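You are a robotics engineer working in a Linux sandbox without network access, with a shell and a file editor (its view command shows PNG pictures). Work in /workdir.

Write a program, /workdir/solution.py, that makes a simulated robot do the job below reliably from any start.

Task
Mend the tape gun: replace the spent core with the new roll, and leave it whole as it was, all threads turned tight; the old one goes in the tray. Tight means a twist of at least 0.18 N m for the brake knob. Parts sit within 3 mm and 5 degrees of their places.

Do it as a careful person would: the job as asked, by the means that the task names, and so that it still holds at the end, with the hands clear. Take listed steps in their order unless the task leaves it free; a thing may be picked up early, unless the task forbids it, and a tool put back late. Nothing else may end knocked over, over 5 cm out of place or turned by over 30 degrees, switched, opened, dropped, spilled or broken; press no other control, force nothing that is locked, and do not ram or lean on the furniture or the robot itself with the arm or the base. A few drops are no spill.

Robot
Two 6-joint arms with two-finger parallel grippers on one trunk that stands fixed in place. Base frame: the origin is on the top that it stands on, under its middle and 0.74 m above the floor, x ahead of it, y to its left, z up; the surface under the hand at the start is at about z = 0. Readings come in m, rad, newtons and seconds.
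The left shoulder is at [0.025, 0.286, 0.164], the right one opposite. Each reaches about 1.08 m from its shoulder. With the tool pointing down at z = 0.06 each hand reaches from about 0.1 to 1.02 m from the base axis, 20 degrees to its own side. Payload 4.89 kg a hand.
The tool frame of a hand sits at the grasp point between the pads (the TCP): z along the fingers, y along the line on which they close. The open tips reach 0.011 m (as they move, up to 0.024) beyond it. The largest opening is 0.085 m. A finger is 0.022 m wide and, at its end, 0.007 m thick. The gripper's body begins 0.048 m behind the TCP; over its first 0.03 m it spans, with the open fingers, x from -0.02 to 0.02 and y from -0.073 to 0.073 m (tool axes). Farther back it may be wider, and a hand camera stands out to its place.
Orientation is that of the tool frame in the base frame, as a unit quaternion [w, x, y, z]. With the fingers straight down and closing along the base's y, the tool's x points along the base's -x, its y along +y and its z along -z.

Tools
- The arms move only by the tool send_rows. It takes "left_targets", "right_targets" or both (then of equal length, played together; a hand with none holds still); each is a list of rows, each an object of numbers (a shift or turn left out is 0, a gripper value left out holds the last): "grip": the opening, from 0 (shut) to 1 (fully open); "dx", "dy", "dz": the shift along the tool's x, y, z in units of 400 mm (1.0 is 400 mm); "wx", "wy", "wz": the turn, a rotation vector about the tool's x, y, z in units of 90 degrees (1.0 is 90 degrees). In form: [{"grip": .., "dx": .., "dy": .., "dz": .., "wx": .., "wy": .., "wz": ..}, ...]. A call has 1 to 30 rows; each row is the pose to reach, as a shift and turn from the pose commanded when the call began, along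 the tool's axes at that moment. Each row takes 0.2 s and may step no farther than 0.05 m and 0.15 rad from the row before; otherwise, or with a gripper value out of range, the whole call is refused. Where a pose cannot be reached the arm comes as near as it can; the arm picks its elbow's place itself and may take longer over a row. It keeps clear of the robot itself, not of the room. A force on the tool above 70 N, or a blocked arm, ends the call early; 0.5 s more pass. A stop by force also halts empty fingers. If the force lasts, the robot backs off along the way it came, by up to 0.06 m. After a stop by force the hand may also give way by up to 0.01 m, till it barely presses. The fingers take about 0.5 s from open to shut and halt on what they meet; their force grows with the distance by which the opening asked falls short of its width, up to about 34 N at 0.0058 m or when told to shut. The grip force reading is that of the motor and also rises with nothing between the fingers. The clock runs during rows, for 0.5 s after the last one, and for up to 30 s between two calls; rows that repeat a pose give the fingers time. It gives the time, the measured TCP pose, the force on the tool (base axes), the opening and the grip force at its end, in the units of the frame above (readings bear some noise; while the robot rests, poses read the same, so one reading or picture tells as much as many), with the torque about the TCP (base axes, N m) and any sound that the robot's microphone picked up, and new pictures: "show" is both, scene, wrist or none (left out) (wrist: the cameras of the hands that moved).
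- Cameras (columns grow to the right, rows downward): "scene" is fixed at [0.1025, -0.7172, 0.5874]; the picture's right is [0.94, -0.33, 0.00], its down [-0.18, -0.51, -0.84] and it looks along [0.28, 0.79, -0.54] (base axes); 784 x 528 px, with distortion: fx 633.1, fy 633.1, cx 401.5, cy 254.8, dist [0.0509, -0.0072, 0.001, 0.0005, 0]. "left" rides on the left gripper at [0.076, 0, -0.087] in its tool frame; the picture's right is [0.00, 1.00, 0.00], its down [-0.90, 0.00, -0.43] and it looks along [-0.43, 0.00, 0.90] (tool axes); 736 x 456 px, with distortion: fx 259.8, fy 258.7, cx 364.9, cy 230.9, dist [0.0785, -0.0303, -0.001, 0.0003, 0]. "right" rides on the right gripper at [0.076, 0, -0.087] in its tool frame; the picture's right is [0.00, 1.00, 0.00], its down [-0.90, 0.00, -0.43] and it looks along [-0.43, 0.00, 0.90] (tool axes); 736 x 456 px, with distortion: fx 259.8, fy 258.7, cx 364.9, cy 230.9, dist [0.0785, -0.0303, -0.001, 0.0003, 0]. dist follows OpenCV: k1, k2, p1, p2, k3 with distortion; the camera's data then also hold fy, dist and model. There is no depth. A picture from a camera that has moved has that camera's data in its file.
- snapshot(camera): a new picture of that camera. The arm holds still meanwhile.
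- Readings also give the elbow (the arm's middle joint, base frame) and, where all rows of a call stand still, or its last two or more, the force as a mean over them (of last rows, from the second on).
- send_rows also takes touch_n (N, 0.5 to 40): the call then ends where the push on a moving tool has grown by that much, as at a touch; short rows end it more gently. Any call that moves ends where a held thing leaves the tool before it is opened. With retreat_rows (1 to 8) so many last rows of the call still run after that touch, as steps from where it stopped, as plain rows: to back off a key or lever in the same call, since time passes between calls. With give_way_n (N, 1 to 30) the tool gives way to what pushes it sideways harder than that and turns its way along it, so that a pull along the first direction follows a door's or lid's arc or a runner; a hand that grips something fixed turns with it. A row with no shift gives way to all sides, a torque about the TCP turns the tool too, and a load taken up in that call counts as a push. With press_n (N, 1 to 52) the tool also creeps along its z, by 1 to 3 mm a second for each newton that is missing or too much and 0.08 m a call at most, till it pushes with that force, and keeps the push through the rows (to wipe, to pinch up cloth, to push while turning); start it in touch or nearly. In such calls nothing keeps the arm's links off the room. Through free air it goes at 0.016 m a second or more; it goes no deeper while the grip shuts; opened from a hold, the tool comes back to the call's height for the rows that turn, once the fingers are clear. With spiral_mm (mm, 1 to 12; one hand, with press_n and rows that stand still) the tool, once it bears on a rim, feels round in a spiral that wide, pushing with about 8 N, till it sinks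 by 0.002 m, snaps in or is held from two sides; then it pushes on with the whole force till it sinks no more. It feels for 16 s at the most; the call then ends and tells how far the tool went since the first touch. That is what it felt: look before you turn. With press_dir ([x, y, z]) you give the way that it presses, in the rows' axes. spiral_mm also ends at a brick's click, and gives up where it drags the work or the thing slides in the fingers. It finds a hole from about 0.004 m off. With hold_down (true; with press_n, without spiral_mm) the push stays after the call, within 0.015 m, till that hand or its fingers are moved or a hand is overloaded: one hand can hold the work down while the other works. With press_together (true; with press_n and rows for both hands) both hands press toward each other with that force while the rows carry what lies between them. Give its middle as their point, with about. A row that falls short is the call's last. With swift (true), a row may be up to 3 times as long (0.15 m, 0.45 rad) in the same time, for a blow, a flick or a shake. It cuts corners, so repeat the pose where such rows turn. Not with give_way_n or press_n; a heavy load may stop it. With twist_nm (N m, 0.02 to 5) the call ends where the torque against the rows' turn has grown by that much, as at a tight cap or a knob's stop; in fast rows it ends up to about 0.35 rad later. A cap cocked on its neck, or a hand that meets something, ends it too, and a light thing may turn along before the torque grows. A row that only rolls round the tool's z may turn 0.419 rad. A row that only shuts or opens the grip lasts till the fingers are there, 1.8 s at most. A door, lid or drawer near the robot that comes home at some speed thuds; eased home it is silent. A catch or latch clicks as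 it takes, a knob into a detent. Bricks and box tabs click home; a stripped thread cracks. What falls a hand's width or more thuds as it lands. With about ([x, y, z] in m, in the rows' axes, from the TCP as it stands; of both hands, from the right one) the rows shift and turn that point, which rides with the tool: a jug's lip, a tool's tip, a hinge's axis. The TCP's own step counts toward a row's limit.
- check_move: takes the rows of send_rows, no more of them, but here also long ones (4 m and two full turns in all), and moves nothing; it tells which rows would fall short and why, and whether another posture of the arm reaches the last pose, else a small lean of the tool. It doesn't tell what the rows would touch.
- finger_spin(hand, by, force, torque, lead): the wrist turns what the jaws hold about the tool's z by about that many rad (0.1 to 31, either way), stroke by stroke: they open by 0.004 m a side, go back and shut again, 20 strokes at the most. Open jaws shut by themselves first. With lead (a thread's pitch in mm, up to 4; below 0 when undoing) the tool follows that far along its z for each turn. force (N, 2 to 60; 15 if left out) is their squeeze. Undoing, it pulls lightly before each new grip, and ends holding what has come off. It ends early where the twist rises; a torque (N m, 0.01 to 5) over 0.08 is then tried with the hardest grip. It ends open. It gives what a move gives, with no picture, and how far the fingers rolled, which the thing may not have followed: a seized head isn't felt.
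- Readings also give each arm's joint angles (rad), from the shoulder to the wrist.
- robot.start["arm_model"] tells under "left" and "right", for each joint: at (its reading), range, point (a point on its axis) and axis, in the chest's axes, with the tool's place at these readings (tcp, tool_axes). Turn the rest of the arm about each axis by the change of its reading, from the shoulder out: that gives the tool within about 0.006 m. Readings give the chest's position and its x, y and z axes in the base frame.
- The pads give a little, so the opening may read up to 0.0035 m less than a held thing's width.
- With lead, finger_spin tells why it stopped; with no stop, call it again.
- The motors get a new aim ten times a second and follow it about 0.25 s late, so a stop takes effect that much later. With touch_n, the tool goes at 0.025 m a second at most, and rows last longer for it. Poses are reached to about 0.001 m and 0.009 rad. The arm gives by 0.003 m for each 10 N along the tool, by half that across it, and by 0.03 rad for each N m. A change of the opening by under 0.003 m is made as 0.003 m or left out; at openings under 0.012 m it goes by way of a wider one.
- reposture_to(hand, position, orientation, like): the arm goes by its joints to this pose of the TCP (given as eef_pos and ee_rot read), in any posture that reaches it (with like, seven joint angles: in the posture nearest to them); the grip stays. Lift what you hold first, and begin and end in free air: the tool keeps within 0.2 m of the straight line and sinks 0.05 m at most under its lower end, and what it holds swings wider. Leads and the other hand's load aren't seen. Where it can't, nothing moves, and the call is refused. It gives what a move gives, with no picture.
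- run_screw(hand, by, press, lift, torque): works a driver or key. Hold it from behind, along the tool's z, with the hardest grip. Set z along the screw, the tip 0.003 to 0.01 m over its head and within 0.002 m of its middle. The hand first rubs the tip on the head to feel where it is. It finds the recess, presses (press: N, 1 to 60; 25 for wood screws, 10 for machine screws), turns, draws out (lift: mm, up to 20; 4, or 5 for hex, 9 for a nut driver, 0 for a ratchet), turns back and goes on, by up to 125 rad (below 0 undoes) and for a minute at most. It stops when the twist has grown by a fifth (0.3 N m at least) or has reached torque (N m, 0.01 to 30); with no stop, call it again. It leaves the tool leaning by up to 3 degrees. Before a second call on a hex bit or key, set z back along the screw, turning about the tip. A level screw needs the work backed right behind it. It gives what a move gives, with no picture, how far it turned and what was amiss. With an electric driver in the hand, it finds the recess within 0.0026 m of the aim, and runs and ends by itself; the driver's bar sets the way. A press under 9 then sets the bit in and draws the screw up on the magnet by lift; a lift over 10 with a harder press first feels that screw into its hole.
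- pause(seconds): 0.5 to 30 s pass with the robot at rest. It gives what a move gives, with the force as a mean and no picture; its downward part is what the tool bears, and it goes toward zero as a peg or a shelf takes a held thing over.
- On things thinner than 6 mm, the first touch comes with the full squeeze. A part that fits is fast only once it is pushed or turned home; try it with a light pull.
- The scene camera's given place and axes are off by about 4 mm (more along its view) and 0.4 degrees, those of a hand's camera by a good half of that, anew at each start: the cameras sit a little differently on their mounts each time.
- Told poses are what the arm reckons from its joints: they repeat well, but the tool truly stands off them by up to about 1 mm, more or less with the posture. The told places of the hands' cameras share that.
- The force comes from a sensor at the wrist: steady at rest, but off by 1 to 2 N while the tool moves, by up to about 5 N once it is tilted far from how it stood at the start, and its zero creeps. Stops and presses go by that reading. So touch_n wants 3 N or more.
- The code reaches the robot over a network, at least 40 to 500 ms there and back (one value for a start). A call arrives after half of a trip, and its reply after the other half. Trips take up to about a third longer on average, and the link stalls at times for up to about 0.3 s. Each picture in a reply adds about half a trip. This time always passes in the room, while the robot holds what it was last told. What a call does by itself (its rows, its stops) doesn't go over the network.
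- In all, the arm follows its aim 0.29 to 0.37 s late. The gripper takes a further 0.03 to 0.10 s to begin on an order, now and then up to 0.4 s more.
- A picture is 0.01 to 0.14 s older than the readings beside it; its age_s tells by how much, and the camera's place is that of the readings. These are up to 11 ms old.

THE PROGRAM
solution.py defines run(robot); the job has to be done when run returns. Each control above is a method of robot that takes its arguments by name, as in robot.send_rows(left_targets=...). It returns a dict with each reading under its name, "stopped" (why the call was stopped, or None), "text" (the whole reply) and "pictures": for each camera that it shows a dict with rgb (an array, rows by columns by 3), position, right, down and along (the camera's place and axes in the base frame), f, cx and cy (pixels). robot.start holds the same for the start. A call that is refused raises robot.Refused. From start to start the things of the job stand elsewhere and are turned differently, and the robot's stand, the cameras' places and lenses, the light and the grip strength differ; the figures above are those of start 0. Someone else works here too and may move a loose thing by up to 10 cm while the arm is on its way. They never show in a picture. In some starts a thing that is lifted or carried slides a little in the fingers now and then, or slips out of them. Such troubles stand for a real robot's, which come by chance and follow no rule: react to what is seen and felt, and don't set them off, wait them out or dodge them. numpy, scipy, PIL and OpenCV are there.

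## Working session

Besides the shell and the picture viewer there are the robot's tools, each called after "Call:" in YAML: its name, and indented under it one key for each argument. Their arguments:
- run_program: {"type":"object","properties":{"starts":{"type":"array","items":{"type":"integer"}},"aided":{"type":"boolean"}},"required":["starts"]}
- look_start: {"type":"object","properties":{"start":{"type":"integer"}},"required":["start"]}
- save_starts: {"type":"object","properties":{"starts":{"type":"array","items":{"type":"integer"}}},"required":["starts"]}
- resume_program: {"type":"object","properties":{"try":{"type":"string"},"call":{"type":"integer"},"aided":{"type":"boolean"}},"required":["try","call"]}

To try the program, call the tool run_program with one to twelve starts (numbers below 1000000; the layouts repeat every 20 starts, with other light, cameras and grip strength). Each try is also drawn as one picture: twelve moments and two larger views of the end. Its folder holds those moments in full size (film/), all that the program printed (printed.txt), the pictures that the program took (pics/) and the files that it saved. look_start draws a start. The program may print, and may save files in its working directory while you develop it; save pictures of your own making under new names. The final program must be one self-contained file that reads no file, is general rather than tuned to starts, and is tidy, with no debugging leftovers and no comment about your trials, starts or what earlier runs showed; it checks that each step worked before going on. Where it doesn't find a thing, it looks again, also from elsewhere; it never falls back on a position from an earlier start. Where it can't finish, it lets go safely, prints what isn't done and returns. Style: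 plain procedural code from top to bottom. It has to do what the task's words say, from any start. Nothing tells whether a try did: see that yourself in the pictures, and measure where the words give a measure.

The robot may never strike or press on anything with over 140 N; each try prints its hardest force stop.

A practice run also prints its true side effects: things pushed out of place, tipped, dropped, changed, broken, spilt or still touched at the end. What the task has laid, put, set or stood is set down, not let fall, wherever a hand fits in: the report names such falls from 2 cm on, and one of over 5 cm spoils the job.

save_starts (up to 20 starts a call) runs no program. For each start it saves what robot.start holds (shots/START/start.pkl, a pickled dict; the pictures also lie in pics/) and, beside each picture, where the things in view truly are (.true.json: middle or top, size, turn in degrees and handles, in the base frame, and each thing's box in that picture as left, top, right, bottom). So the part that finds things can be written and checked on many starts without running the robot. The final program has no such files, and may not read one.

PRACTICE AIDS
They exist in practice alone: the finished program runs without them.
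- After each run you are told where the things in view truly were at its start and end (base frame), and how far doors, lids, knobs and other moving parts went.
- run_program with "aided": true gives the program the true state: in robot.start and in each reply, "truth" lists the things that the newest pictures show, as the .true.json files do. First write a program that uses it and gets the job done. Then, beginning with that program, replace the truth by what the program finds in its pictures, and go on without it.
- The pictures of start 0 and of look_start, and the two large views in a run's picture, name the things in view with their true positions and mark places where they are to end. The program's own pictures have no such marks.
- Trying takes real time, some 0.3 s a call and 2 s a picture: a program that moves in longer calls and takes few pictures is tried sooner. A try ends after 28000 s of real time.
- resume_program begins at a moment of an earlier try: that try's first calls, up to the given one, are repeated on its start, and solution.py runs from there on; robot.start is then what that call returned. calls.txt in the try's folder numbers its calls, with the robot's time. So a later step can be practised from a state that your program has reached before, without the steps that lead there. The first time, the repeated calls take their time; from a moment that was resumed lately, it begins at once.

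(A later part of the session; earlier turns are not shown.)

```bash
cd /workdir; ls; ls dev runs; cat dev/base.py; cat dev/per.py
```

```text
dev
pics
runs
shots
solution.py
start0
dev:
base.py
e1.py
e2.py
e3.py
e4.py
e5.py
e6.py
e7.py
lg.sh
mont.py
per.py
t1.py
t2.py
t3.py
vis.py

runs:
002_start0
003_start0
004_start0
005_start0
006_start1
006_start12
006_start16
006_start18
006_start19
006_start4
007_start1
007_start12
007_start2
007_start9
008_start12
008_start13
008_start16
008_start5
008_start7
008_start9
009_start9
010_start9
import numpy as np, cv2, pickle, json
from scipy.spatial.transform import Rotation as Rot
np.set_printoptions(precision=4, suppress=True, linewidth=160)
S = {}; AIM = {}; N = [0]
def log(*a):
    with open('log.txt', 'a') as f: print(*a, file=f)
def upd(r):
    S.update({k: v for k, v in r.items()})
    return r
def pose(h):
    q = S[h + '_ee_rot']
    return np.array(S[h + '_eef_pos'], float), Rot.from_quat([q[1], q[2], q[3], q[0]]).as_matrix()
R0_ = np.array([[-1., 0, 0], [0, 1, 0], [0, 0, -1]])
def ori(a):
    return Rot.from_euler('YXZ', [0,0,0]).as_matrix() @ Rot.from_euler('ZYX', a, degrees=True).as_matrix() @ R0_
def angles(h):
    a = Rot.from_matrix(pose(h)[1] @ R0_).as_euler('ZYX', degrees=True)
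    q = S[h + '_joint angles']
    est = np.degrees(q[0] - q[6]) * (1 if h == 'right' else -1)
    a[0] += 360 * round((est - a[0]) / 360)
    return a
def sync(h, k=1.0):
    m = np.r_[pose(h)[0], angles(h)]
    AIM[h] = m if h not in AIM else AIM[h] + k * (m - AIM[h])
def rep(tag, h):
    p, R = pose(h)
    log(f"[{S['clock']:.1f}] {tag} {h[0]} p={p} a={angles(h).round(1)} F={S[h+'_wrist_force']} T={S[h+'_wrist_torque']} w={S[h+'_grip_width']} gf={S[h+'_gripper_force']}")
    L=[l for l in S['text'].split('\n') if not l.startswith(('left_','right_','chest','clock','left joints allow','right joints allow'))]
    if L: log('    >>',' | '.join(L)[:230])
def move(robot, h, p=None, yaw=None, tilt=None, roll=None, grip=None, step=0.035, astep=7.5, hold=0, tag='move', **kw):
    a = AIM[h]; b = a.copy()
    if p is not None: b[:3] = p
    if yaw is not None: b[3:] = yaw, tilt or 0, roll or 0
    n = int(max(1, np.ceil(np.linalg.norm(b[:3] - a[:3]) / step), np.ceil(np.linalg.norm(b[3:] - a[3:]) / astep)))
    if n + hold > 30:
        m = (a + b) / 2
        move(robot, h, m[:3], *m[3:], grip=grip, step=step, astep=astep)
        return move(robot, h, b[:3], *b[3:], grip=grip, step=step, astep=astep, hold=hold, **kw)
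    R0 = ori(a[3:]); rows = []
    for i in range(1, n + 1):
        m = a + (b - a) * i / n
        d = R0.T @ (m[:3] - a[:3]) / 0.4
        w = Rot.from_matrix(R0.T @ ori(m[3:])).as_rotvec() / (np.pi / 2)
        r = dict(zip(('dx', 'dy', 'dz', 'wx', 'wy', 'wz'), map(float, (*d, *w))))
        if grip is not None: r['grip'] = grip
        rows.append(r)
    rows += [rows[-1]] * hold
    r = upd(robot.send_rows(**{h + '_targets': rows}, **kw))
    AIM[h] = b
    if r['stopped'] or 'press_n' in kw or 'out of reach' in r['text']: sync(h)
    rep(tag, h)
    return r
def grip(robot, h, g, n=1):
    r = upd(robot.send_rows(**{h + '_targets': [dict(grip=g)] * n}))
    rep('grip', h)
    return r
def snap(robot, tag, cam='right'):
    r = robot.snapshot(camera=cam); pic = r['pictures'][cam]
    N[0] += 1; name = f'v{N[0]:03d}_{tag}'
    cv2.imwrite(name + '.png', pic['rgb'][..., ::-1])
    d = {k: (v.tolist() if hasattr(v, 'tolist') else v) for k, v in pic.items() if k != 'rgb'}
    if cam != 'scene': d.update(tcp=pose(cam)[0].tolist(), tool=pose(cam)[1].tolist(), width=S[cam + '_grip_width'])
    d['truth'] = r.get('truth'); json.dump(d, open(name + '.json', 'w'))
    for t in r.get('truth', []): TR[t['name']] = t
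    log('   snap', name, ' ; '.join(f"{t['name'].split()[-1]} {t['centre']} y{t['yaw']:.0f} t{t['tilt']}" for t in r.get('truth', []) if t['name'].split()[-1] in ('knob','disc','core','roll','gun')))
    return pic
TR = {}
def T(name): return np.array(TR[name]['centre'])
def start(robot):
    upd(robot.start); sync('left'); sync('right')
    for t in robot.start.get('truth', []): TR[t['name']] = t
import numpy as np, cv2
from scipy.spatial.transform import Rotation as Rot
UP = np.array([0., 0., 1.])
mount = np.zeros(6)
# rims: (radius, height above the middle, facing end, side: +1 outer, -1 inner, 0 marking)
def both(r, h, side): return [(r, h, 1, side), (r, -h, -1, side)]
PARTS = {
    'knob': dict(half=0.009, radius=0.015, rims=both(0.0149, 0.009, 1) + both(0.004, 0.009, -1)),
    'disc': dict(half=0.0075, radius=0.047, rims=[(0.047, -0.0045, 1, 0), (0.047, -0.0075, -1, 1), (0.013, 0.0075, 1, 1), (0.0042, 0.0075, 1, -1), (0.0042, -0.0075, -1, -1)]),
    'core': dict(half=0.024, radius=0.0425, rims=both(0.0425, 0.024, 1) + both(0.038, 0.024, -1)),
    'roll': dict(half=0.024, radius=0.058, rims=both(0.058, 0.024, 1) + both(0.0425, 0.024, 0) + both(0.038, 0.024, -1)),
}
def prepare(pic):
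    v = dict(pic)
    img = np.log(cv2.GaussianBlur(pic['rgb'].astype(np.float32), (0, 0), 0.9) + 30)
    gx, gy = cv2.Sobel(img, -1, 1, 0) / 8, cv2.Sobel(img, -1, 0, 1) / 8
    v['gx'], v['gy'] = gx, gy
    power = (gx * gx + gy * gy).sum(2)
    v['noise'] = max(float(np.sqrt(np.median(power))), 0.003)
    v['grain'] = np.dstack([(gx * gx - gy * gy).sum(2), (2 * gx * gy).sum(2)]) / (power + (3 * v['noise']) ** 2)[..., None]
    return v
def camera(v, m=None):
    m = mount if m is None else m
    A = np.array([v['right'], v['down'], v['along']])
    return v['position'] + m[:3] @ A, Rot.from_rotvec(m[3:]).as_matrix() @ A
def project(v, P, m=None):
    C, A = camera(v, m)
    q = (P - C) @ A.T
    d = np.maximum(q[..., 2], 1e-3)
    x, y = np.clip(q[..., 0] / d, -1.7, 1.7), np.clip(q[..., 1] / d, -1.2, 1.2)
    k1, k2, p1, p2, k3 = v['dist']; r2 = x * x + y * y
    s = 1 + r2 * (k1 + r2 * (k2 + r2 * k3))
    return np.stack([v['f'] * (x * s + 2 * p1 * x * y + p2 * (r2 + 2 * x * x)) + v['cx'], v['fy'] * (y * s + p1 * (r2 + 2 * y * y) + 2 * p2 * x * y) + v['cy']], -1)
def sample(img, uv):
    flat = uv.reshape(-1, 2).astype(np.float32)
    n = len(flat); pad = -n % 1000
    flat = np.vstack([flat, np.zeros((pad, 2), np.float32)]).reshape(-1, 1000, 2)
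    out = cv2.remap(img, flat, None, cv2.INTER_LINEAR)
    return out.reshape(n + pad, -1)[:n].reshape(*uv.shape[:-1], -1)
def tip(width):
    return np.sqrt(0.057 ** 2 - (width / 2 - 0.005) ** 2) - 0.0325
def unhidden(v, P):
    C, _ = camera(v)
    tool, tcp = np.array(v['tool']), np.array(v['tcp'])
    o, d = (C - tcp) @ tool, (P - C) @ tool
    w, t = v['width'] / 2, tip(v['width'])
    free = np.ones(P.shape[:-1], bool)
    for s in (1, -1):
        for lo, hi in (([-0.0125, w - 0.0015, t - 0.04], [0.0125, w + 0.009, t + 0.001]), ([-0.02, w - 0.0015, -0.07], [0.02, w + 0.03, t - 0.03]), ([-0.04, 0, -0.1], [0.04, 0.075, -0.046])):
            a, b = (np.array(lo) * [1, s, 1] - o) / (d + 1e-9), (np.array(hi) * [1, s, 1] - o) / (d + 1e-9)
            free &= np.minimum(a, b).max(-1) > np.minimum(np.maximum(a, b).min(-1), 1)
    return free
def frame(axis):
    turn = np.cross(UP, axis); s = np.linalg.norm(turn)
    if s < 1e-9: return np.eye(3) if axis[2] > 0 else np.diag([1., -1, -1])
    return Rot.from_rotvec(turn / s * np.arctan2(s, axis[2])).as_matrix()
def outline(part, c, R, eye, gap=0.003):
    e = (eye - c) @ R
    P, T = [], []
    for r, h, end, side in PARTS[part]['rims']:
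        a = np.linspace(0, 2 * np.pi, int(np.clip(2 * np.pi * r / gap, 0.05 / gap, 0.22 / gap)), endpoint=False)
        n = np.stack([np.cos(a), np.sin(a), 0 * a], 1)
        p = n * r + [0, 0, h]
        look = e - p; look /= np.linalg.norm(look, axis=1)[:, None]
        seen = (look[:, 2] * end > 0.1) | ((side > 0) & ((look * n).sum(1) > 0.1))
        P.append(p[seen]); T.append(np.cross(UP, n[seen]))
    for a, b in PARTS[part].get('lines', []):
        a, b = np.array(a), np.array(b); k = max(2, int(np.linalg.norm(b - a) / gap))
        P.append(np.linspace(a, b, k)); T.append(np.tile((b - a) / np.linalg.norm(b - a), (k, 1)))
    return np.vstack(P), np.vstack(T)
def normals(v, P, T):
    uv = project(v, P); t = project(v, P + T * 1e-3) - uv
    t /= np.linalg.norm(t, axis=-1, keepdims=True) + 1e-9
    return uv, np.stack([-t[..., 1], t[..., 0]], -1)
def agreement(v, P, T, grain=None):
    uv, n = normals(v, P, T)
    g = sample(v['grain'] if grain is None else grain, uv)
    ok = unhidden(v, P) & (uv > 1).all(-1) & (uv < np.array(v['rgb'].shape[1::-1]) - 2).all(-1)
    s = g[..., 0] * (n[..., 0] ** 2 - n[..., 1] ** 2) + g[..., 1] * 2 * n[..., 0] * n[..., 1]
    return (s * ok).sum(-1), ok.sum(-1)
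def score(views, part, C, R, gap=0.005, blur=0):
    C = np.atleast_2d(C); tot = seen = allp = 0
    for v in views:
        P, T = outline(part, C.mean(0), R, camera(v)[0], gap)
        g = cv2.GaussianBlur(v['grain'], (0, 0), blur) if blur else None
        s, k = agreement(v, C[:, None] + P @ R.T, T @ R.T, g)
        tot, seen, allp = tot + s, seen + k, allp + len(P)
    return tot / np.maximum(seen, 0.5 * allp)
def around(c, reach, step, dz=(0,)):
    g = np.arange(-reach, reach + step / 2, step)
    return c + np.stack(np.meshgrid(g, g, np.array(dz, float)), -1).reshape(-1, 3)
def match(v, part, c, R, reach):
    P, T = outline(part, c, R, camera(v)[0])
    W = c + P @ R.T
    uv, n = normals(v, W, T @ R.T)
    off = np.arange(-reach - 0.5, reach + 0.51, 0.25)
    at = uv[:, None] + off[:, None] * n[:, None]
    gx, gy = sample(v['gx'], at), sample(v['gy'], at)
    nx, ny = n[:, None, None, 0], n[:, None, None, 1]
    s = np.linalg.norm(gx * nx + gy * ny, axis=2); across = np.linalg.norm(gy * nx - gx * ny, axis=2)
    s = cv2.GaussianBlur(s, (5, 1), 1.0)
    peak = np.zeros_like(s, bool); peak[:, 1:-1] = (s[:, 1:-1] >= s[:, :-2]) & (s[:, 1:-1] > s[:, 2:])
    merit = peak * (across < 0.6 * s) * s / (s + 3 * v['noise']) * np.exp(-0.5 * (off / reach) ** 2)
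    k = merit.argmax(1); i = np.arange(len(k))
    w = (merit[i, k] > 0) * s[i, k] ** 2 / (s[i, k] ** 2 + (3 * v['noise']) ** 2) * unhidden(v, W)
    w = w * ((uv > 4).all(-1) & (uv < np.array(v['rgb'].shape[1::-1]) - 5).all(-1))
    return P, at[i, k], n, w
def solve(views, found, c, R, spread, x, scale):
    def misfit(x):
        Rx = Rot.from_rotvec(x[3:6]).as_matrix() @ R
        return np.concatenate([((project(v, c + x[:3] + P @ Rx.T, x[6:] if len(x) > 6 else None) - uv) * n).sum(1) for v, (P, uv, n, w) in zip(views, found)])
    w0 = np.concatenate([f[3] for f in found])
    for s in (3 * scale, 1.5 * scale, scale, scale):
        r = misfit(x)
        J = np.stack([(misfit(x + 1e-5 * e) - r) / 1e-5 for e in np.eye(len(x))], 1)
        w = w0 / (1 + (r / s) ** 2) ** 2
        x = x - np.linalg.solve(J.T @ (J * w[:, None]) + np.diag(spread ** -2.), J.T @ (w * r) + x * spread ** -2.)
    return x, misfit(x), w0
def fit(views, part, c, R=np.eye(3), spread=(0.01, 0.01, 1e-5, 1e-5, 1e-5, 1e-5)):
    x = np.zeros(6); spread = np.array(spread)
    for reach in (3, 2, 1.5):
        Rx = Rot.from_rotvec(x[3:]).as_matrix() @ R
        found = [match(v, part, c + x[:3], Rx, reach) for v in views]
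        x, r, w = solve(views, found, c, R, spread, x, reach / 2)
    c, R = c + x[:3], Rot.from_rotvec(x[3:]).as_matrix() @ R
    return c, R, float(score(views, part, c, R, 0.003)[0])
def locate(views, part, guess, reach, R=np.eye(3), spread=(0.01, 0.01, 1e-5, 1e-5, 1e-5, 1e-5)):
    C = around(guess, reach, 0.001)
    return fit(views, part, C[score(views, part, C, R).argmax()], R, spread)
def calibrate(views, part, guess):
    global mount
    mount = np.zeros(6)
    first = [locate([v], part, guess, 0.012, spread=(0.01, 0.01, 0.003, 0.01, 0.01, 1e-5)) for v in views]
    found = [match(v, part, c, R, 1.5) for v, (c, R, q) in zip(views, first)]
    c = np.r_[np.mean([f[0][:2] for f in first], 0), guess[2]]
    spread = np.array([0.01, 0.01, 1e-5, 1e-5, 1e-5, 1e-5] + [0.002] * 3 + [0.0015] * 3)
    x = np.zeros(12)
    for scale in (6, 1.5): x, r, w = solve(views, found, c, np.eye(3), spread, x, scale)
    for k in range(2):
        mount = x[6:]
        found = [match(v, part, c + x[:3], np.eye(3), 1.5) for v in views]
        x, r, w = solve(views, found, c, np.eye(3), spread, x, 0.75)
    mount = x[6:]
    return c + x[:3], float(score(views, part, c + x[:3], np.eye(3), 0.003)[0]), np.sqrt((w*r*r).sum()/w.sum())
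```

```bash
cd /workdir; cat dev/e5.py; cat dev/vis.py; cat dev/t1.py; cat dev/mont.py; cat dev/lg.sh; nproc
```

```text
R, L = 'right', 'left'
class Slip(Exception): pass
def mv(robot, *a, **k):
    r = move(robot, R, *a, **k)
    if r['stopped'] and 'left the tool' in r['stopped']:
        snap(robot, 'slip'); snap(robot, 'slipscene', 'scene')
        p = AIM[R][:3].copy(); move(robot, R, [p[0], p[1], 0.17], grip=1, hold=2); snap(robot, 'slipabove')
        raise Slip()
    return r
def hold_gun(robot, k):
    g = np.array([k[0] - 0.165, k[1] + 0.014, 0.04])
    move(robot, L, g + [-0.0, 0.12, 0.18], 11, 0, grip=0.75)
    move(robot, L, g + [-0.02, 0, 0.08], 11, -12)
    move(robot, L, g, 11, -12, touch_n=6)
    grip(robot, L, 0)
def free_gun(robot):
    grip(robot, L, 0.75); p = AIM[L][:3].copy()
    move(robot, L, p + [-0.02, 0, 0.1])
    move(robot, L, [0.36, 0.62, 0.3], 0, 0)
def run(robot):
    try: job(robot)
    except Slip: print('slipped')
def job(robot):
    start(robot)
    k = T('brake knob')
    move(robot, L, [*AIM[L][:2], 0.38], 0); move(robot, L, [0.36, 0.62, 0.38], 0)
    move(robot, R, [*AIM[R][:2], 0.38], 0)
    for y in (-0.18, 0.12):
        move(robot, R, [0.43, y, 0.35], 0, 20, hold=1); snap(robot, 'survey')
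    c = T('new roll')
    move(robot, R, [c[0], c[1], 0.22], 0, hold=1); snap(robot, 'roll')
    for yaw in (-90, 0, 90, 170):
        move(robot, R, [c[0], c[1], 0.12], yaw, hold=1, astep=20 if yaw > -90 else 7.5); snap(robot, 'roll')
    move(robot, R, [c[0], c[1], 0.2])
    move(robot, R, [k[0], k[1], 0.2], 170)
    for yaw in (170, 90, 0, -90):
        move(robot, R, [k[0], k[1], 0.135], yaw, hold=1, astep=20); snap(robot, 'knob')
    move(robot, R, [k[0], k[1], 0.135], 60, astep=20, grip=0.55)
    hold_gun(robot, k)
    snap(robot, 'knobheld'); snap(robot, 'both', 'scene'); k = T('brake knob')
    move(robot, R, [k[0], k[1], 0.106], touch_n=8); grip(robot, R, 0)
    upd(robot.pause(seconds=0.6)); rep('zero', R)
    for i in range(5):
        move(robot, R, None, 60 + 1.2 * (i + 1), hold=2, tag='loosen')
    move(robot, R, AIM[R][:3] + [0, 0, 0.0003], 170, astep=20)
    grip(robot, R, 0.5)
    snap(robot, 'loose'); k = T('brake knob')
    turns = 110 / 360
    for i in range(10):
        z = 0.106 + turns * 0.00125
        move(robot, R, [k[0], k[1], z], -110, astep=22); grip(robot, R, 0)
        move(robot, R, [k[0], k[1], z + 0.00125 * 300 / 360], 190, astep=22, hold=3, tag='undo'); turns += 300 / 360
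        f0 = S['right_wrist_force'][2]
        move(robot, R, AIM[R][:3] + [0, 0, 0.0015], hold=3, tag='pull')
        if S['right_wrist_force'][2] > f0 - 1.0 and turns > 5: break
        move(robot, R, AIM[R][:3] - [0, 0, 0.0015], grip=0.5, hold=1)
    log('turns', turns); free_gun(robot)
    mv(robot, [k[0], k[1], 0.125]); mv(robot, None, 80, astep=20); snap(robot, 'heldknob')
    spots = [k[:2] + d * np.array([np.cos(a), np.sin(a)]) for d in (0.11, 0.14, 0.17, 0.2) for a in np.radians(np.arange(-150, -65, 10))]
    ok = [s for s in spots if np.linalg.norm(s - c[:2]) > 0.125 and s[0] < 0.45]
    pd = ok[0]; pk = [s for s in ok if np.linalg.norm(s - pd) > 0.095][0]
    log('spots', pd, pk)
    mv(robot, [*pk, 0.125]); mv(robot, [*pk, 0.045]); mv(robot, [*pk, 0.025], touch_n=4); snap(robot, 'setknob'); grip(robot, R, 0.55)
    move(robot, R, [*pk, 0.07], hold=1); snap(robot, 'knobdown')
    move(robot, R, [*pk, 0.13]); move(robot, R, [k[0], k[1], 0.13], hold=1); snap(robot, 'disc')
    move(robot, R, None, 0, astep=20, hold=1); snap(robot, 'disc')
    k = T('keeper disc')
    move(robot, R, [k[0], k[1], 0.092], touch_n=6); grip(robot, R, 0); snap(robot, 'gripdisc')
    mv(robot, [k[0], k[1], 0.125], step=0.01, hold=1); snap(robot, 'helddisc')
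    mv(robot, [*pd, 0.125]); mv(robot, [*pd, 0.05]); mv(robot, [*pd, 0.025], touch_n=4); snap(robot, 'setdisc'); grip(robot, R, 0.55)
    move(robot, R, [*pd, 0.09], hold=1); snap(robot, 'discdown')
    move(robot, R, [*pd, 0.13], 80, hold=1); snap(robot, 'discdown')
    move(robot, R, [k[0], k[1], 0.13], 80, hold=1); snap(robot, 'core'); k = T('spent core')
    u = np.array([np.cos(np.radians(-10)), np.sin(np.radians(-10))])
    g = k[:2] + u * 0.0405
    move(robot, R, [*g, 0.11], 80, grip=0.25, hold=1); snap(robot, 'core')
    move(robot, R, [*g, 0.065], touch_n=6); grip(robot, R, 0); snap(robot, 'gripcore')
    mv(robot, [*g, 0.148], step=0.01, hold=1); snap(robot, 'heldcore')
    t = T('tray')[:2] + u * 0.0405
    mv(robot, [*t, 0.148], hold=1); snap(robot, 'heldcore'); mv(robot, [*t, 0.08]); mv(robot, [*t, 0.05], touch_n=4); grip(robot, R, 0.25)
    move(robot, R, [*t, 0.15], hold=1); snap(robot, 'coredown')
    move(robot, R, [k[0], k[1], 0.14], 80, grip=1, hold=1); snap(robot, 'hub')
    move(robot, R, [*g, 0.14], 80, hold=1); snap(robot, 'hub')
    move(robot, R, [k[0], k[1], 0.14], 0, hold=1); snap(robot, 'hub')
    c = T('new roll'); move(robot, R, [c[0], c[1], 0.14], 80, hold=1); snap(robot, 'roll'); c = T('new roll')
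    g2 = c[:2] + u * 0.048
    move(robot, R, [*g2, 0.10], grip=0.45, hold=1); snap(robot, 'roll')
    move(robot, R, [*g2, 0.052], touch_n=6); grip(robot, R, 0); snap(robot, 'griproll')
    mv(robot, [*g2, 0.145], step=0.02, hold=2); snap(robot, 'heldroll')
    g = k[:2] + u * 0.048
    mv(robot, [*g, 0.145], hold=1); snap(robot, 'heldroll')
    mv(robot, [*g, 0.112], hold=1); snap(robot, 'heldroll')
    mv(robot, [*g, 0.05], touch_n=6, hold=0); snap(robot, 'rollon'); grip(robot, R, 0.4)
    move(robot, R, [*g, 0.13], hold=1); snap(robot, 'rollon')
    move(robot, R, [k[0], k[1], 0.13], 0, hold=1, grip=0.55); snap(robot, 'rollon'); k = T('new roll')
    d = T('keeper disc'); move(robot, R, [d[0], d[1], 0.13]); move(robot, R, [d[0], d[1], 0.08], hold=1); snap(robot, 'discdown'); d = T('keeper disc')
    move(robot, R, [d[0], d[1], 0.037], touch_n=6); grip(robot, R, 0); snap(robot, 'gripdisc')
    mv(robot, [d[0], d[1], 0.125], hold=1); snap(robot, 'helddisc'); mv(robot, [k[0], k[1], 0.125], hold=1); snap(robot, 'helddisc')
    mv(robot, [k[0], k[1], 0.085], touch_n=5); snap(robot, 'discon'); grip(robot, R, 0.55)
    move(robot, R, [k[0], k[1], 0.13], hold=1); snap(robot, 'discon'); k = T('keeper disc')
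    d = T('brake knob'); move(robot, R, [d[0], d[1], 0.13]); move(robot, R, [d[0], d[1], 0.08], hold=1); snap(robot, 'knobdown'); d = T('brake knob')
    move(robot, R, [d[0], d[1], 0.037], touch_n=6); grip(robot, R, 0); snap(robot, 'gripknob')
    mv(robot, [d[0], d[1], 0.125], hold=1); snap(robot, 'heldknob'); mv(robot, [k[0], k[1], 0.125], 190, hold=1)
    hold_gun(robot, k); snap(robot, 'heldknob'); k = T('keeper disc'); mv(robot, [k[0], k[1], 0.125])
    mv(robot, [k[0], k[1], 0.10], touch_n=4); snap(robot, 'knobon')
    print('reached the knob')
    for i in range(9):
        move(robot, R, None, -110, astep=18, press_n=4, twist_nm=0.12, tag='on'); st = S['stopped']
        snap(robot, 'on')
        if st: break
        if i == 0: move(robot, R, AIM[R][:3] + [0, 0, 0.002], hold=3, tag='pull'); move(robot, R, AIM[R][:3] - [0, 0, 0.002])
        grip(robot, R, 0.5); move(robot, R, [k[0], k[1], T('brake knob')[2] + 0.019], 190, astep=22); grip(robot, R, 0)
    grip(robot, R, 0.5); move(robot, R, [k[0], k[1], 0.106], 120, astep=7); grip(robot, R, 0)
    upd(robot.pause(seconds=0.6)); rep('zero', R)
    for i in range(25):
        move(robot, R, None, 120 - 2 * (i + 1), hold=2, tag='tight')
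        if i % 4 == 3: snap(robot, 'tight')
    grip(robot, R, 0.6); move(robot, R, [k[0], k[1], 0.2]); free_gun(robot); snap(robot, 'end')
import json, glob, numpy as np, cv2
from PIL import Image
def load(f):
    d = json.load(open(f.replace('.png', '.json')))
    for k in ('position','right','down','along','dist'): d[k] = np.array(d[k], float)
    d['rgb'] = np.asarray(Image.open(f).convert('RGB')); d['file'] = f
    return d
def proj(pic, P):
    q = (np.asarray(P) - pic['position']) @ np.array([pic['right'], pic['down'], pic['along']]).T
    x, y = q[..., 0] / q[..., 2], q[..., 1] / q[..., 2]
    k1, k2, p1, p2, k3 = pic['dist']; r2 = x*x + y*y
    s = 1 + r2*(k1 + r2*(k2 + r2*k3))
    return np.stack([pic['f']*(x*s + 2*p1*x*y + p2*(r2+2*x*x)) + pic['cx'], pic['fy']*(y*s + p1*(r2+2*y*y) + 2*p2*x*y) + pic['cy']], -1)
def ortho(pic, c, z, half, res):
    g = np.arange(-half, half + res/2, res)
    X, Y = np.meshgrid(c[0] + g, c[1] + g, indexing='ij')
    uv = proj(pic, np.stack([X, Y, np.full_like(X, z)], -1)).astype(np.float32)
    return cv2.remap(pic['rgb'], uv[..., 0], uv[..., 1], cv2.INTER_CUBIC)
def grid(im, half, res, step=0.01):
    im = ((im/255.)**0.7*255).astype('uint8').copy()
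    n = int(half/step)
    for i in range(-n, n+1):
        p = int(round((i*step+half)/res))
        for j in range(-n, n+1):
            q = int(round((j*step+half)/res))
            cv2.circle(im, (p, q), 2 if i % 5 == 0 and j % 5 == 0 else 1, (255, 0, 255), -1)
    return im
import per, vis, glob, sys, time, numpy as np
from per import *
np.set_printoptions(precision=2, suppress=True, linewidth=160)
NAME={'knob':'brake knob','disc':'keeper disc','core':'spent core','roll':'new roll','gun':'green tape gun','tray':'tray'}
def V(d, pat): return [prepare(vis.load(f)) for f in sorted(glob.glob(f'{d}/{pat}.png'))]
def tru(v, p):
    for t in v['truth']:
        if t['name']==NAME[p]: return np.array(t['centre'])
PARTS['top']=dict(rims=[(0.0149,0.096,1,1),(0.004,0.096,1,-1),(0.047,0.0663,1,0)])
if __name__=='__main__':
  for d in sorted(glob.glob('../runs/00[78]_*')):
    t0=time.time()
    vr=V(d,'v00[3-7]_roll'); vk=V(d,'v0??_knob')
    g=tru(vr[-1],'roll')
    c,q,rms=calibrate(vr,'roll',g); m1=per.mount.copy()
    k=tru(vk[0],'knob')*[1,1,0]
    ks=np.array([locate([v],'top',k,0.004)[0][:2]-k[:2] for v in vk])*1000
    print(d[-11:],'roll',(c-g)[:2]*1000,f'q{q:.2f} rms{rms:.2f}',m1*1000,'top by roll',ks.ravel())
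    c,q,rms=calibrate(vk,'top',k)
    print(' '*11,'top ',(c-k)[:2]*1000,f'q{q:.2f} rms{rms:.2f}',per.mount*1000, f'{time.time()-t0:.1f}s')
import sys, numpy as np
from PIL import Image, ImageDraw
# usage: mont.py out cols scale gamma crop(l,t,r,b or -) files...
out, cols, sc, g, crop = sys.argv[1], int(sys.argv[2]), float(sys.argv[3]), float(sys.argv[4]), sys.argv[5]
ims = []
for f in sys.argv[6:]:
    im = Image.open(f).convert('RGB')
    if crop != '-': im = im.crop(tuple(int(v) for v in crop.split(',')))
    im = im.resize((int(im.width*sc), int(im.height*sc)), Image.LANCZOS)
    im = Image.fromarray(((np.asarray(im)/255.)**g*255).astype('uint8'))
    ImageDraw.Draw(im).text((2,2), '/'.join(f.split('/')[-3:]).replace('/pics/',' '), fill=(255,0,255))
    ims.append(im)
w, h = max(i.width for i in ims), max(i.height for i in ims)
M = Image.new('RGB', (w*cols, h*((len(ims)+cols-1)//cols)))
for i, im in enumerate(ims): M.paste(im, ((i%cols)*w, (i//cols)*h))
M.save(out); print(M.size)
#!/bin/bash
# compact log view
f=$(ls $1/log.txt $1/*/log.txt 2>/dev/null | head -1)
sed -E 's/ +/ /g; s/\[ /[/g; s/ \]/]/g; s/, /,/g; s/stopped in row ([0-9]+) \((right|left) hand\): /stop r\1: /; s/the force on the tool changed by as much as was asked.*/touch/' $f
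2
```

View /workdir/start0/pics/000_scene.png

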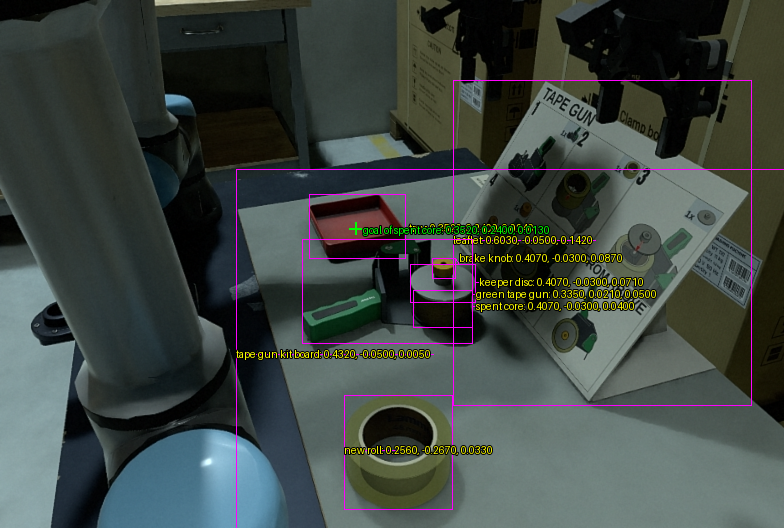

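```bash
cd /workdir; ls runs/008_start9 | head -100; cd runs/008_start9; python ../../dev/mont.py /tmp/m.png 2 1 0.8 - v001_survey.png v002_survey.png v008_knob.png v009_knob.png v010_knob.png v011_knob.png
```

```text
calls.txt
film
film.png
log.txt
pics
printed.txt
solution.py
v001_survey.json
v001_survey.png
v002_survey.json
v002_survey.png
v003_roll.json
v003_roll.png
v004_roll.json
v004_roll.png
v005_roll.json
v005_roll.png
v006_roll.json
v006_roll.png
v007_roll.json
v007_roll.png
v008_knob.json
v008_knob.png
v009_knob.json
v009_knob.png
v010_knob.json
v010_knob.png
v011_knob.json
v011_knob.png
v012_knobheld.json
v012_knobheld.png
v013_both.json
v013_both.png
v014_loose.json
v014_loose.png
v015_heldknob.json
v015_heldknob.png
v016_setknob.json
v016_setknob.png
v017_knobdown.json
v017_knobdown.png
v018_disc.json
v018_disc.png
v019_disc.json
v019_disc.png
v020_gripdisc.json
v020_gripdisc.png
v021_helddisc.json
v021_helddisc.png
v022_setdisc.json
v022_setdisc.png
v023_discdown.json
v023_discdown.png
v024_discdown.json
v024_discdown.png
v025_core.json
v025_core.png
v026_core.json
v026_core.png
v027_gripcore.json
v027_gripcore.png
v028_heldcore.json
v028_heldcore.png
v029_heldcore.json
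v029_heldcore.png
v030_coredown.json
v030_coredown.png
v031_hub.json
v031_hub.png
v032_hub.json
v032_hub.png
v033_hub.json
v033_hub.png
v034_roll.json
v034_roll.png
v035_roll.json
v035_roll.png
v036_griproll.json
v036_griproll.png
v037_heldroll.json
v037_heldroll.png
v038_heldroll.json
v038_heldroll.png
v039_heldroll.json
v039_heldroll.png
v040_rollon.json
v040_rollon.png
v041_rollon.json
v041_rollon.png
v042_rollon.json
v042_rollon.png
v043_discdown.json
v043_discdown.png
v044_gripdisc.json
v044_gripdisc.png
v045_helddisc.json
v045_helddisc.png
v046_helddisc.json
v046_helddisc.png
v047_discon.json
(1472, 1368)
```

View /tmp/m.png

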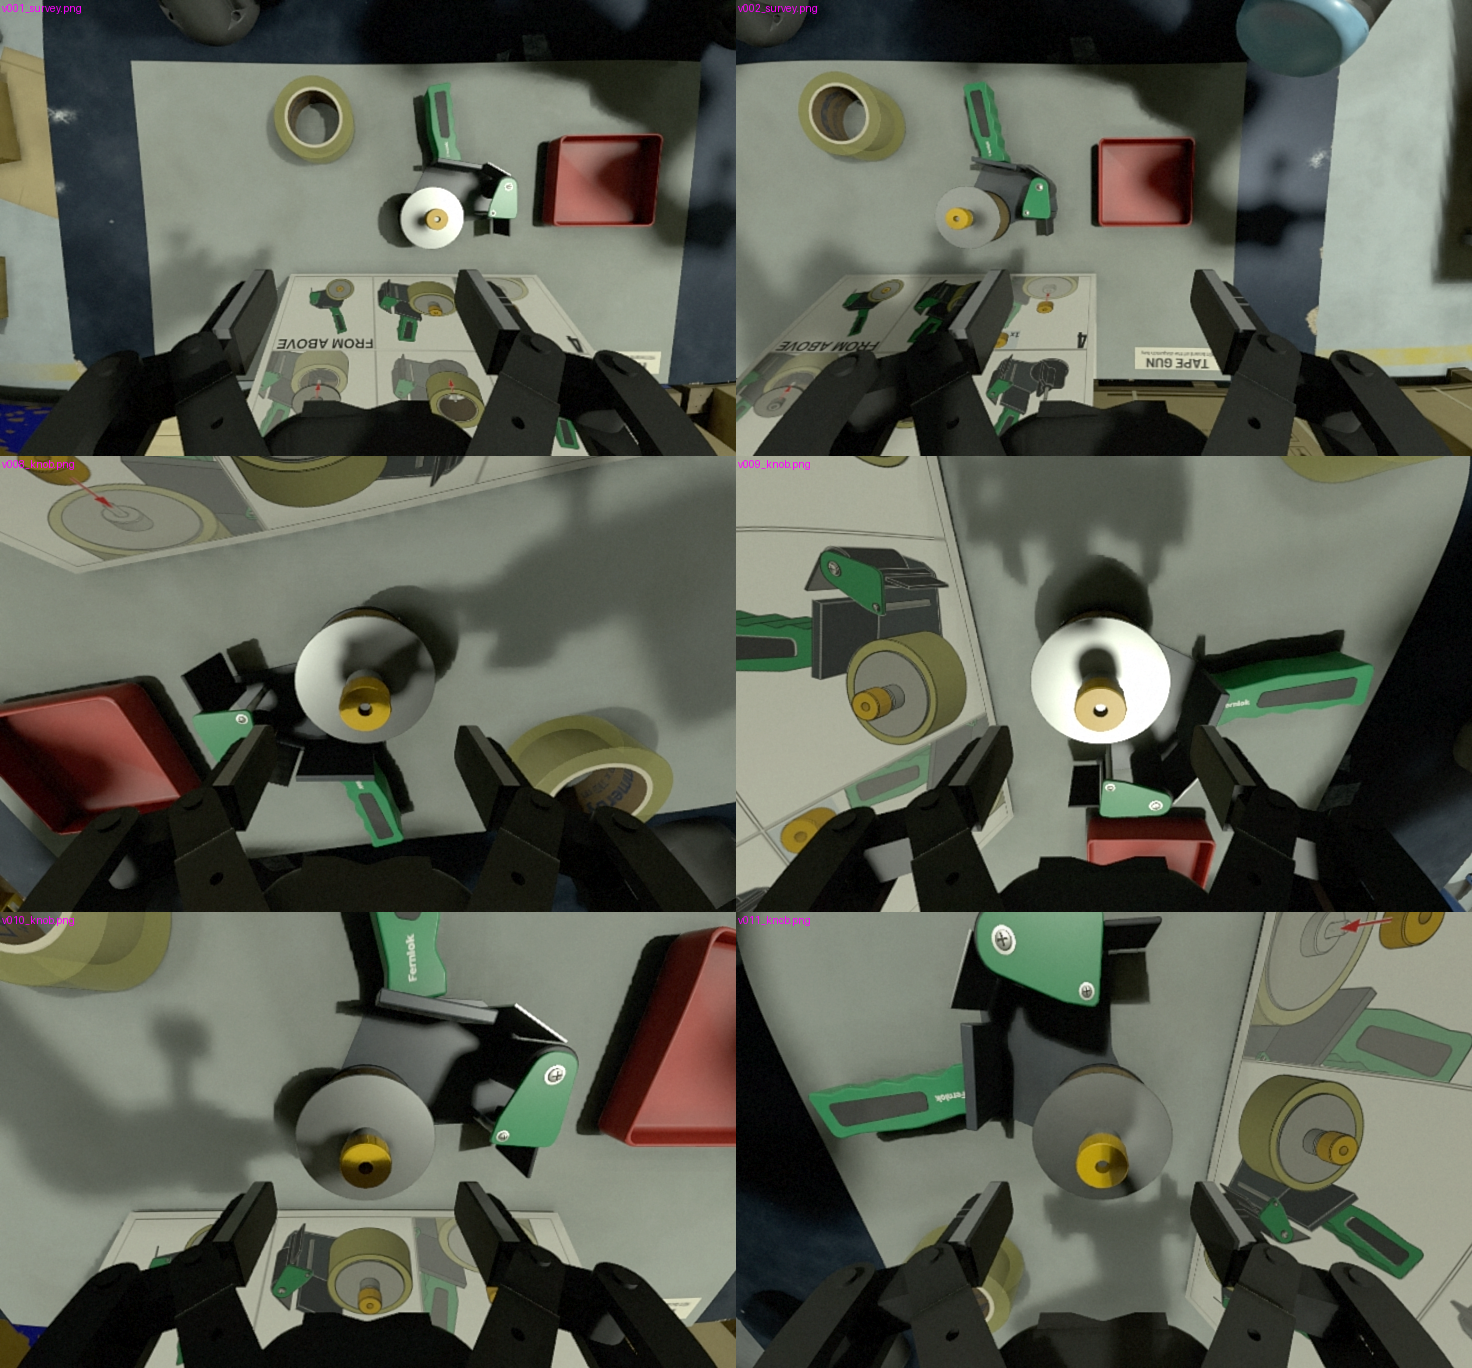

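```bash
cd /workdir/runs/008_start9; ls | grep png | tail -32; python ../../dev/mont.py /tmp/m.png 4 1 0.7 180,90,560,420 v015*png v016*png v017*png v018*png v020*png v021*png v023*png v025*png v028*png v030*png v031*png v033*png v037*png v039*png v042*png v046*png
```

```text
v037_heldroll.png
v038_heldroll.png
v039_heldroll.png
v040_rollon.png
v041_rollon.png
v042_rollon.png
v043_discdown.png
v044_gripdisc.png
v045_helddisc.png
v046_helddisc.png
v047_discon.png
v048_discon.png
v049_knobdown.png
v050_gripknob.png
v051_heldknob.png
v052_heldknob.png
v053_knobon.png
v054_on.png
v055_on.png
v056_on.png
v057_on.png
v058_on.png
v059_on.png
v060_on.png
v061_on.png
v062_tight.png
v063_tight.png
v064_tight.png
v065_tight.png
v066_tight.png
v067_tight.png
v068_end.png
(1520, 1320)
```

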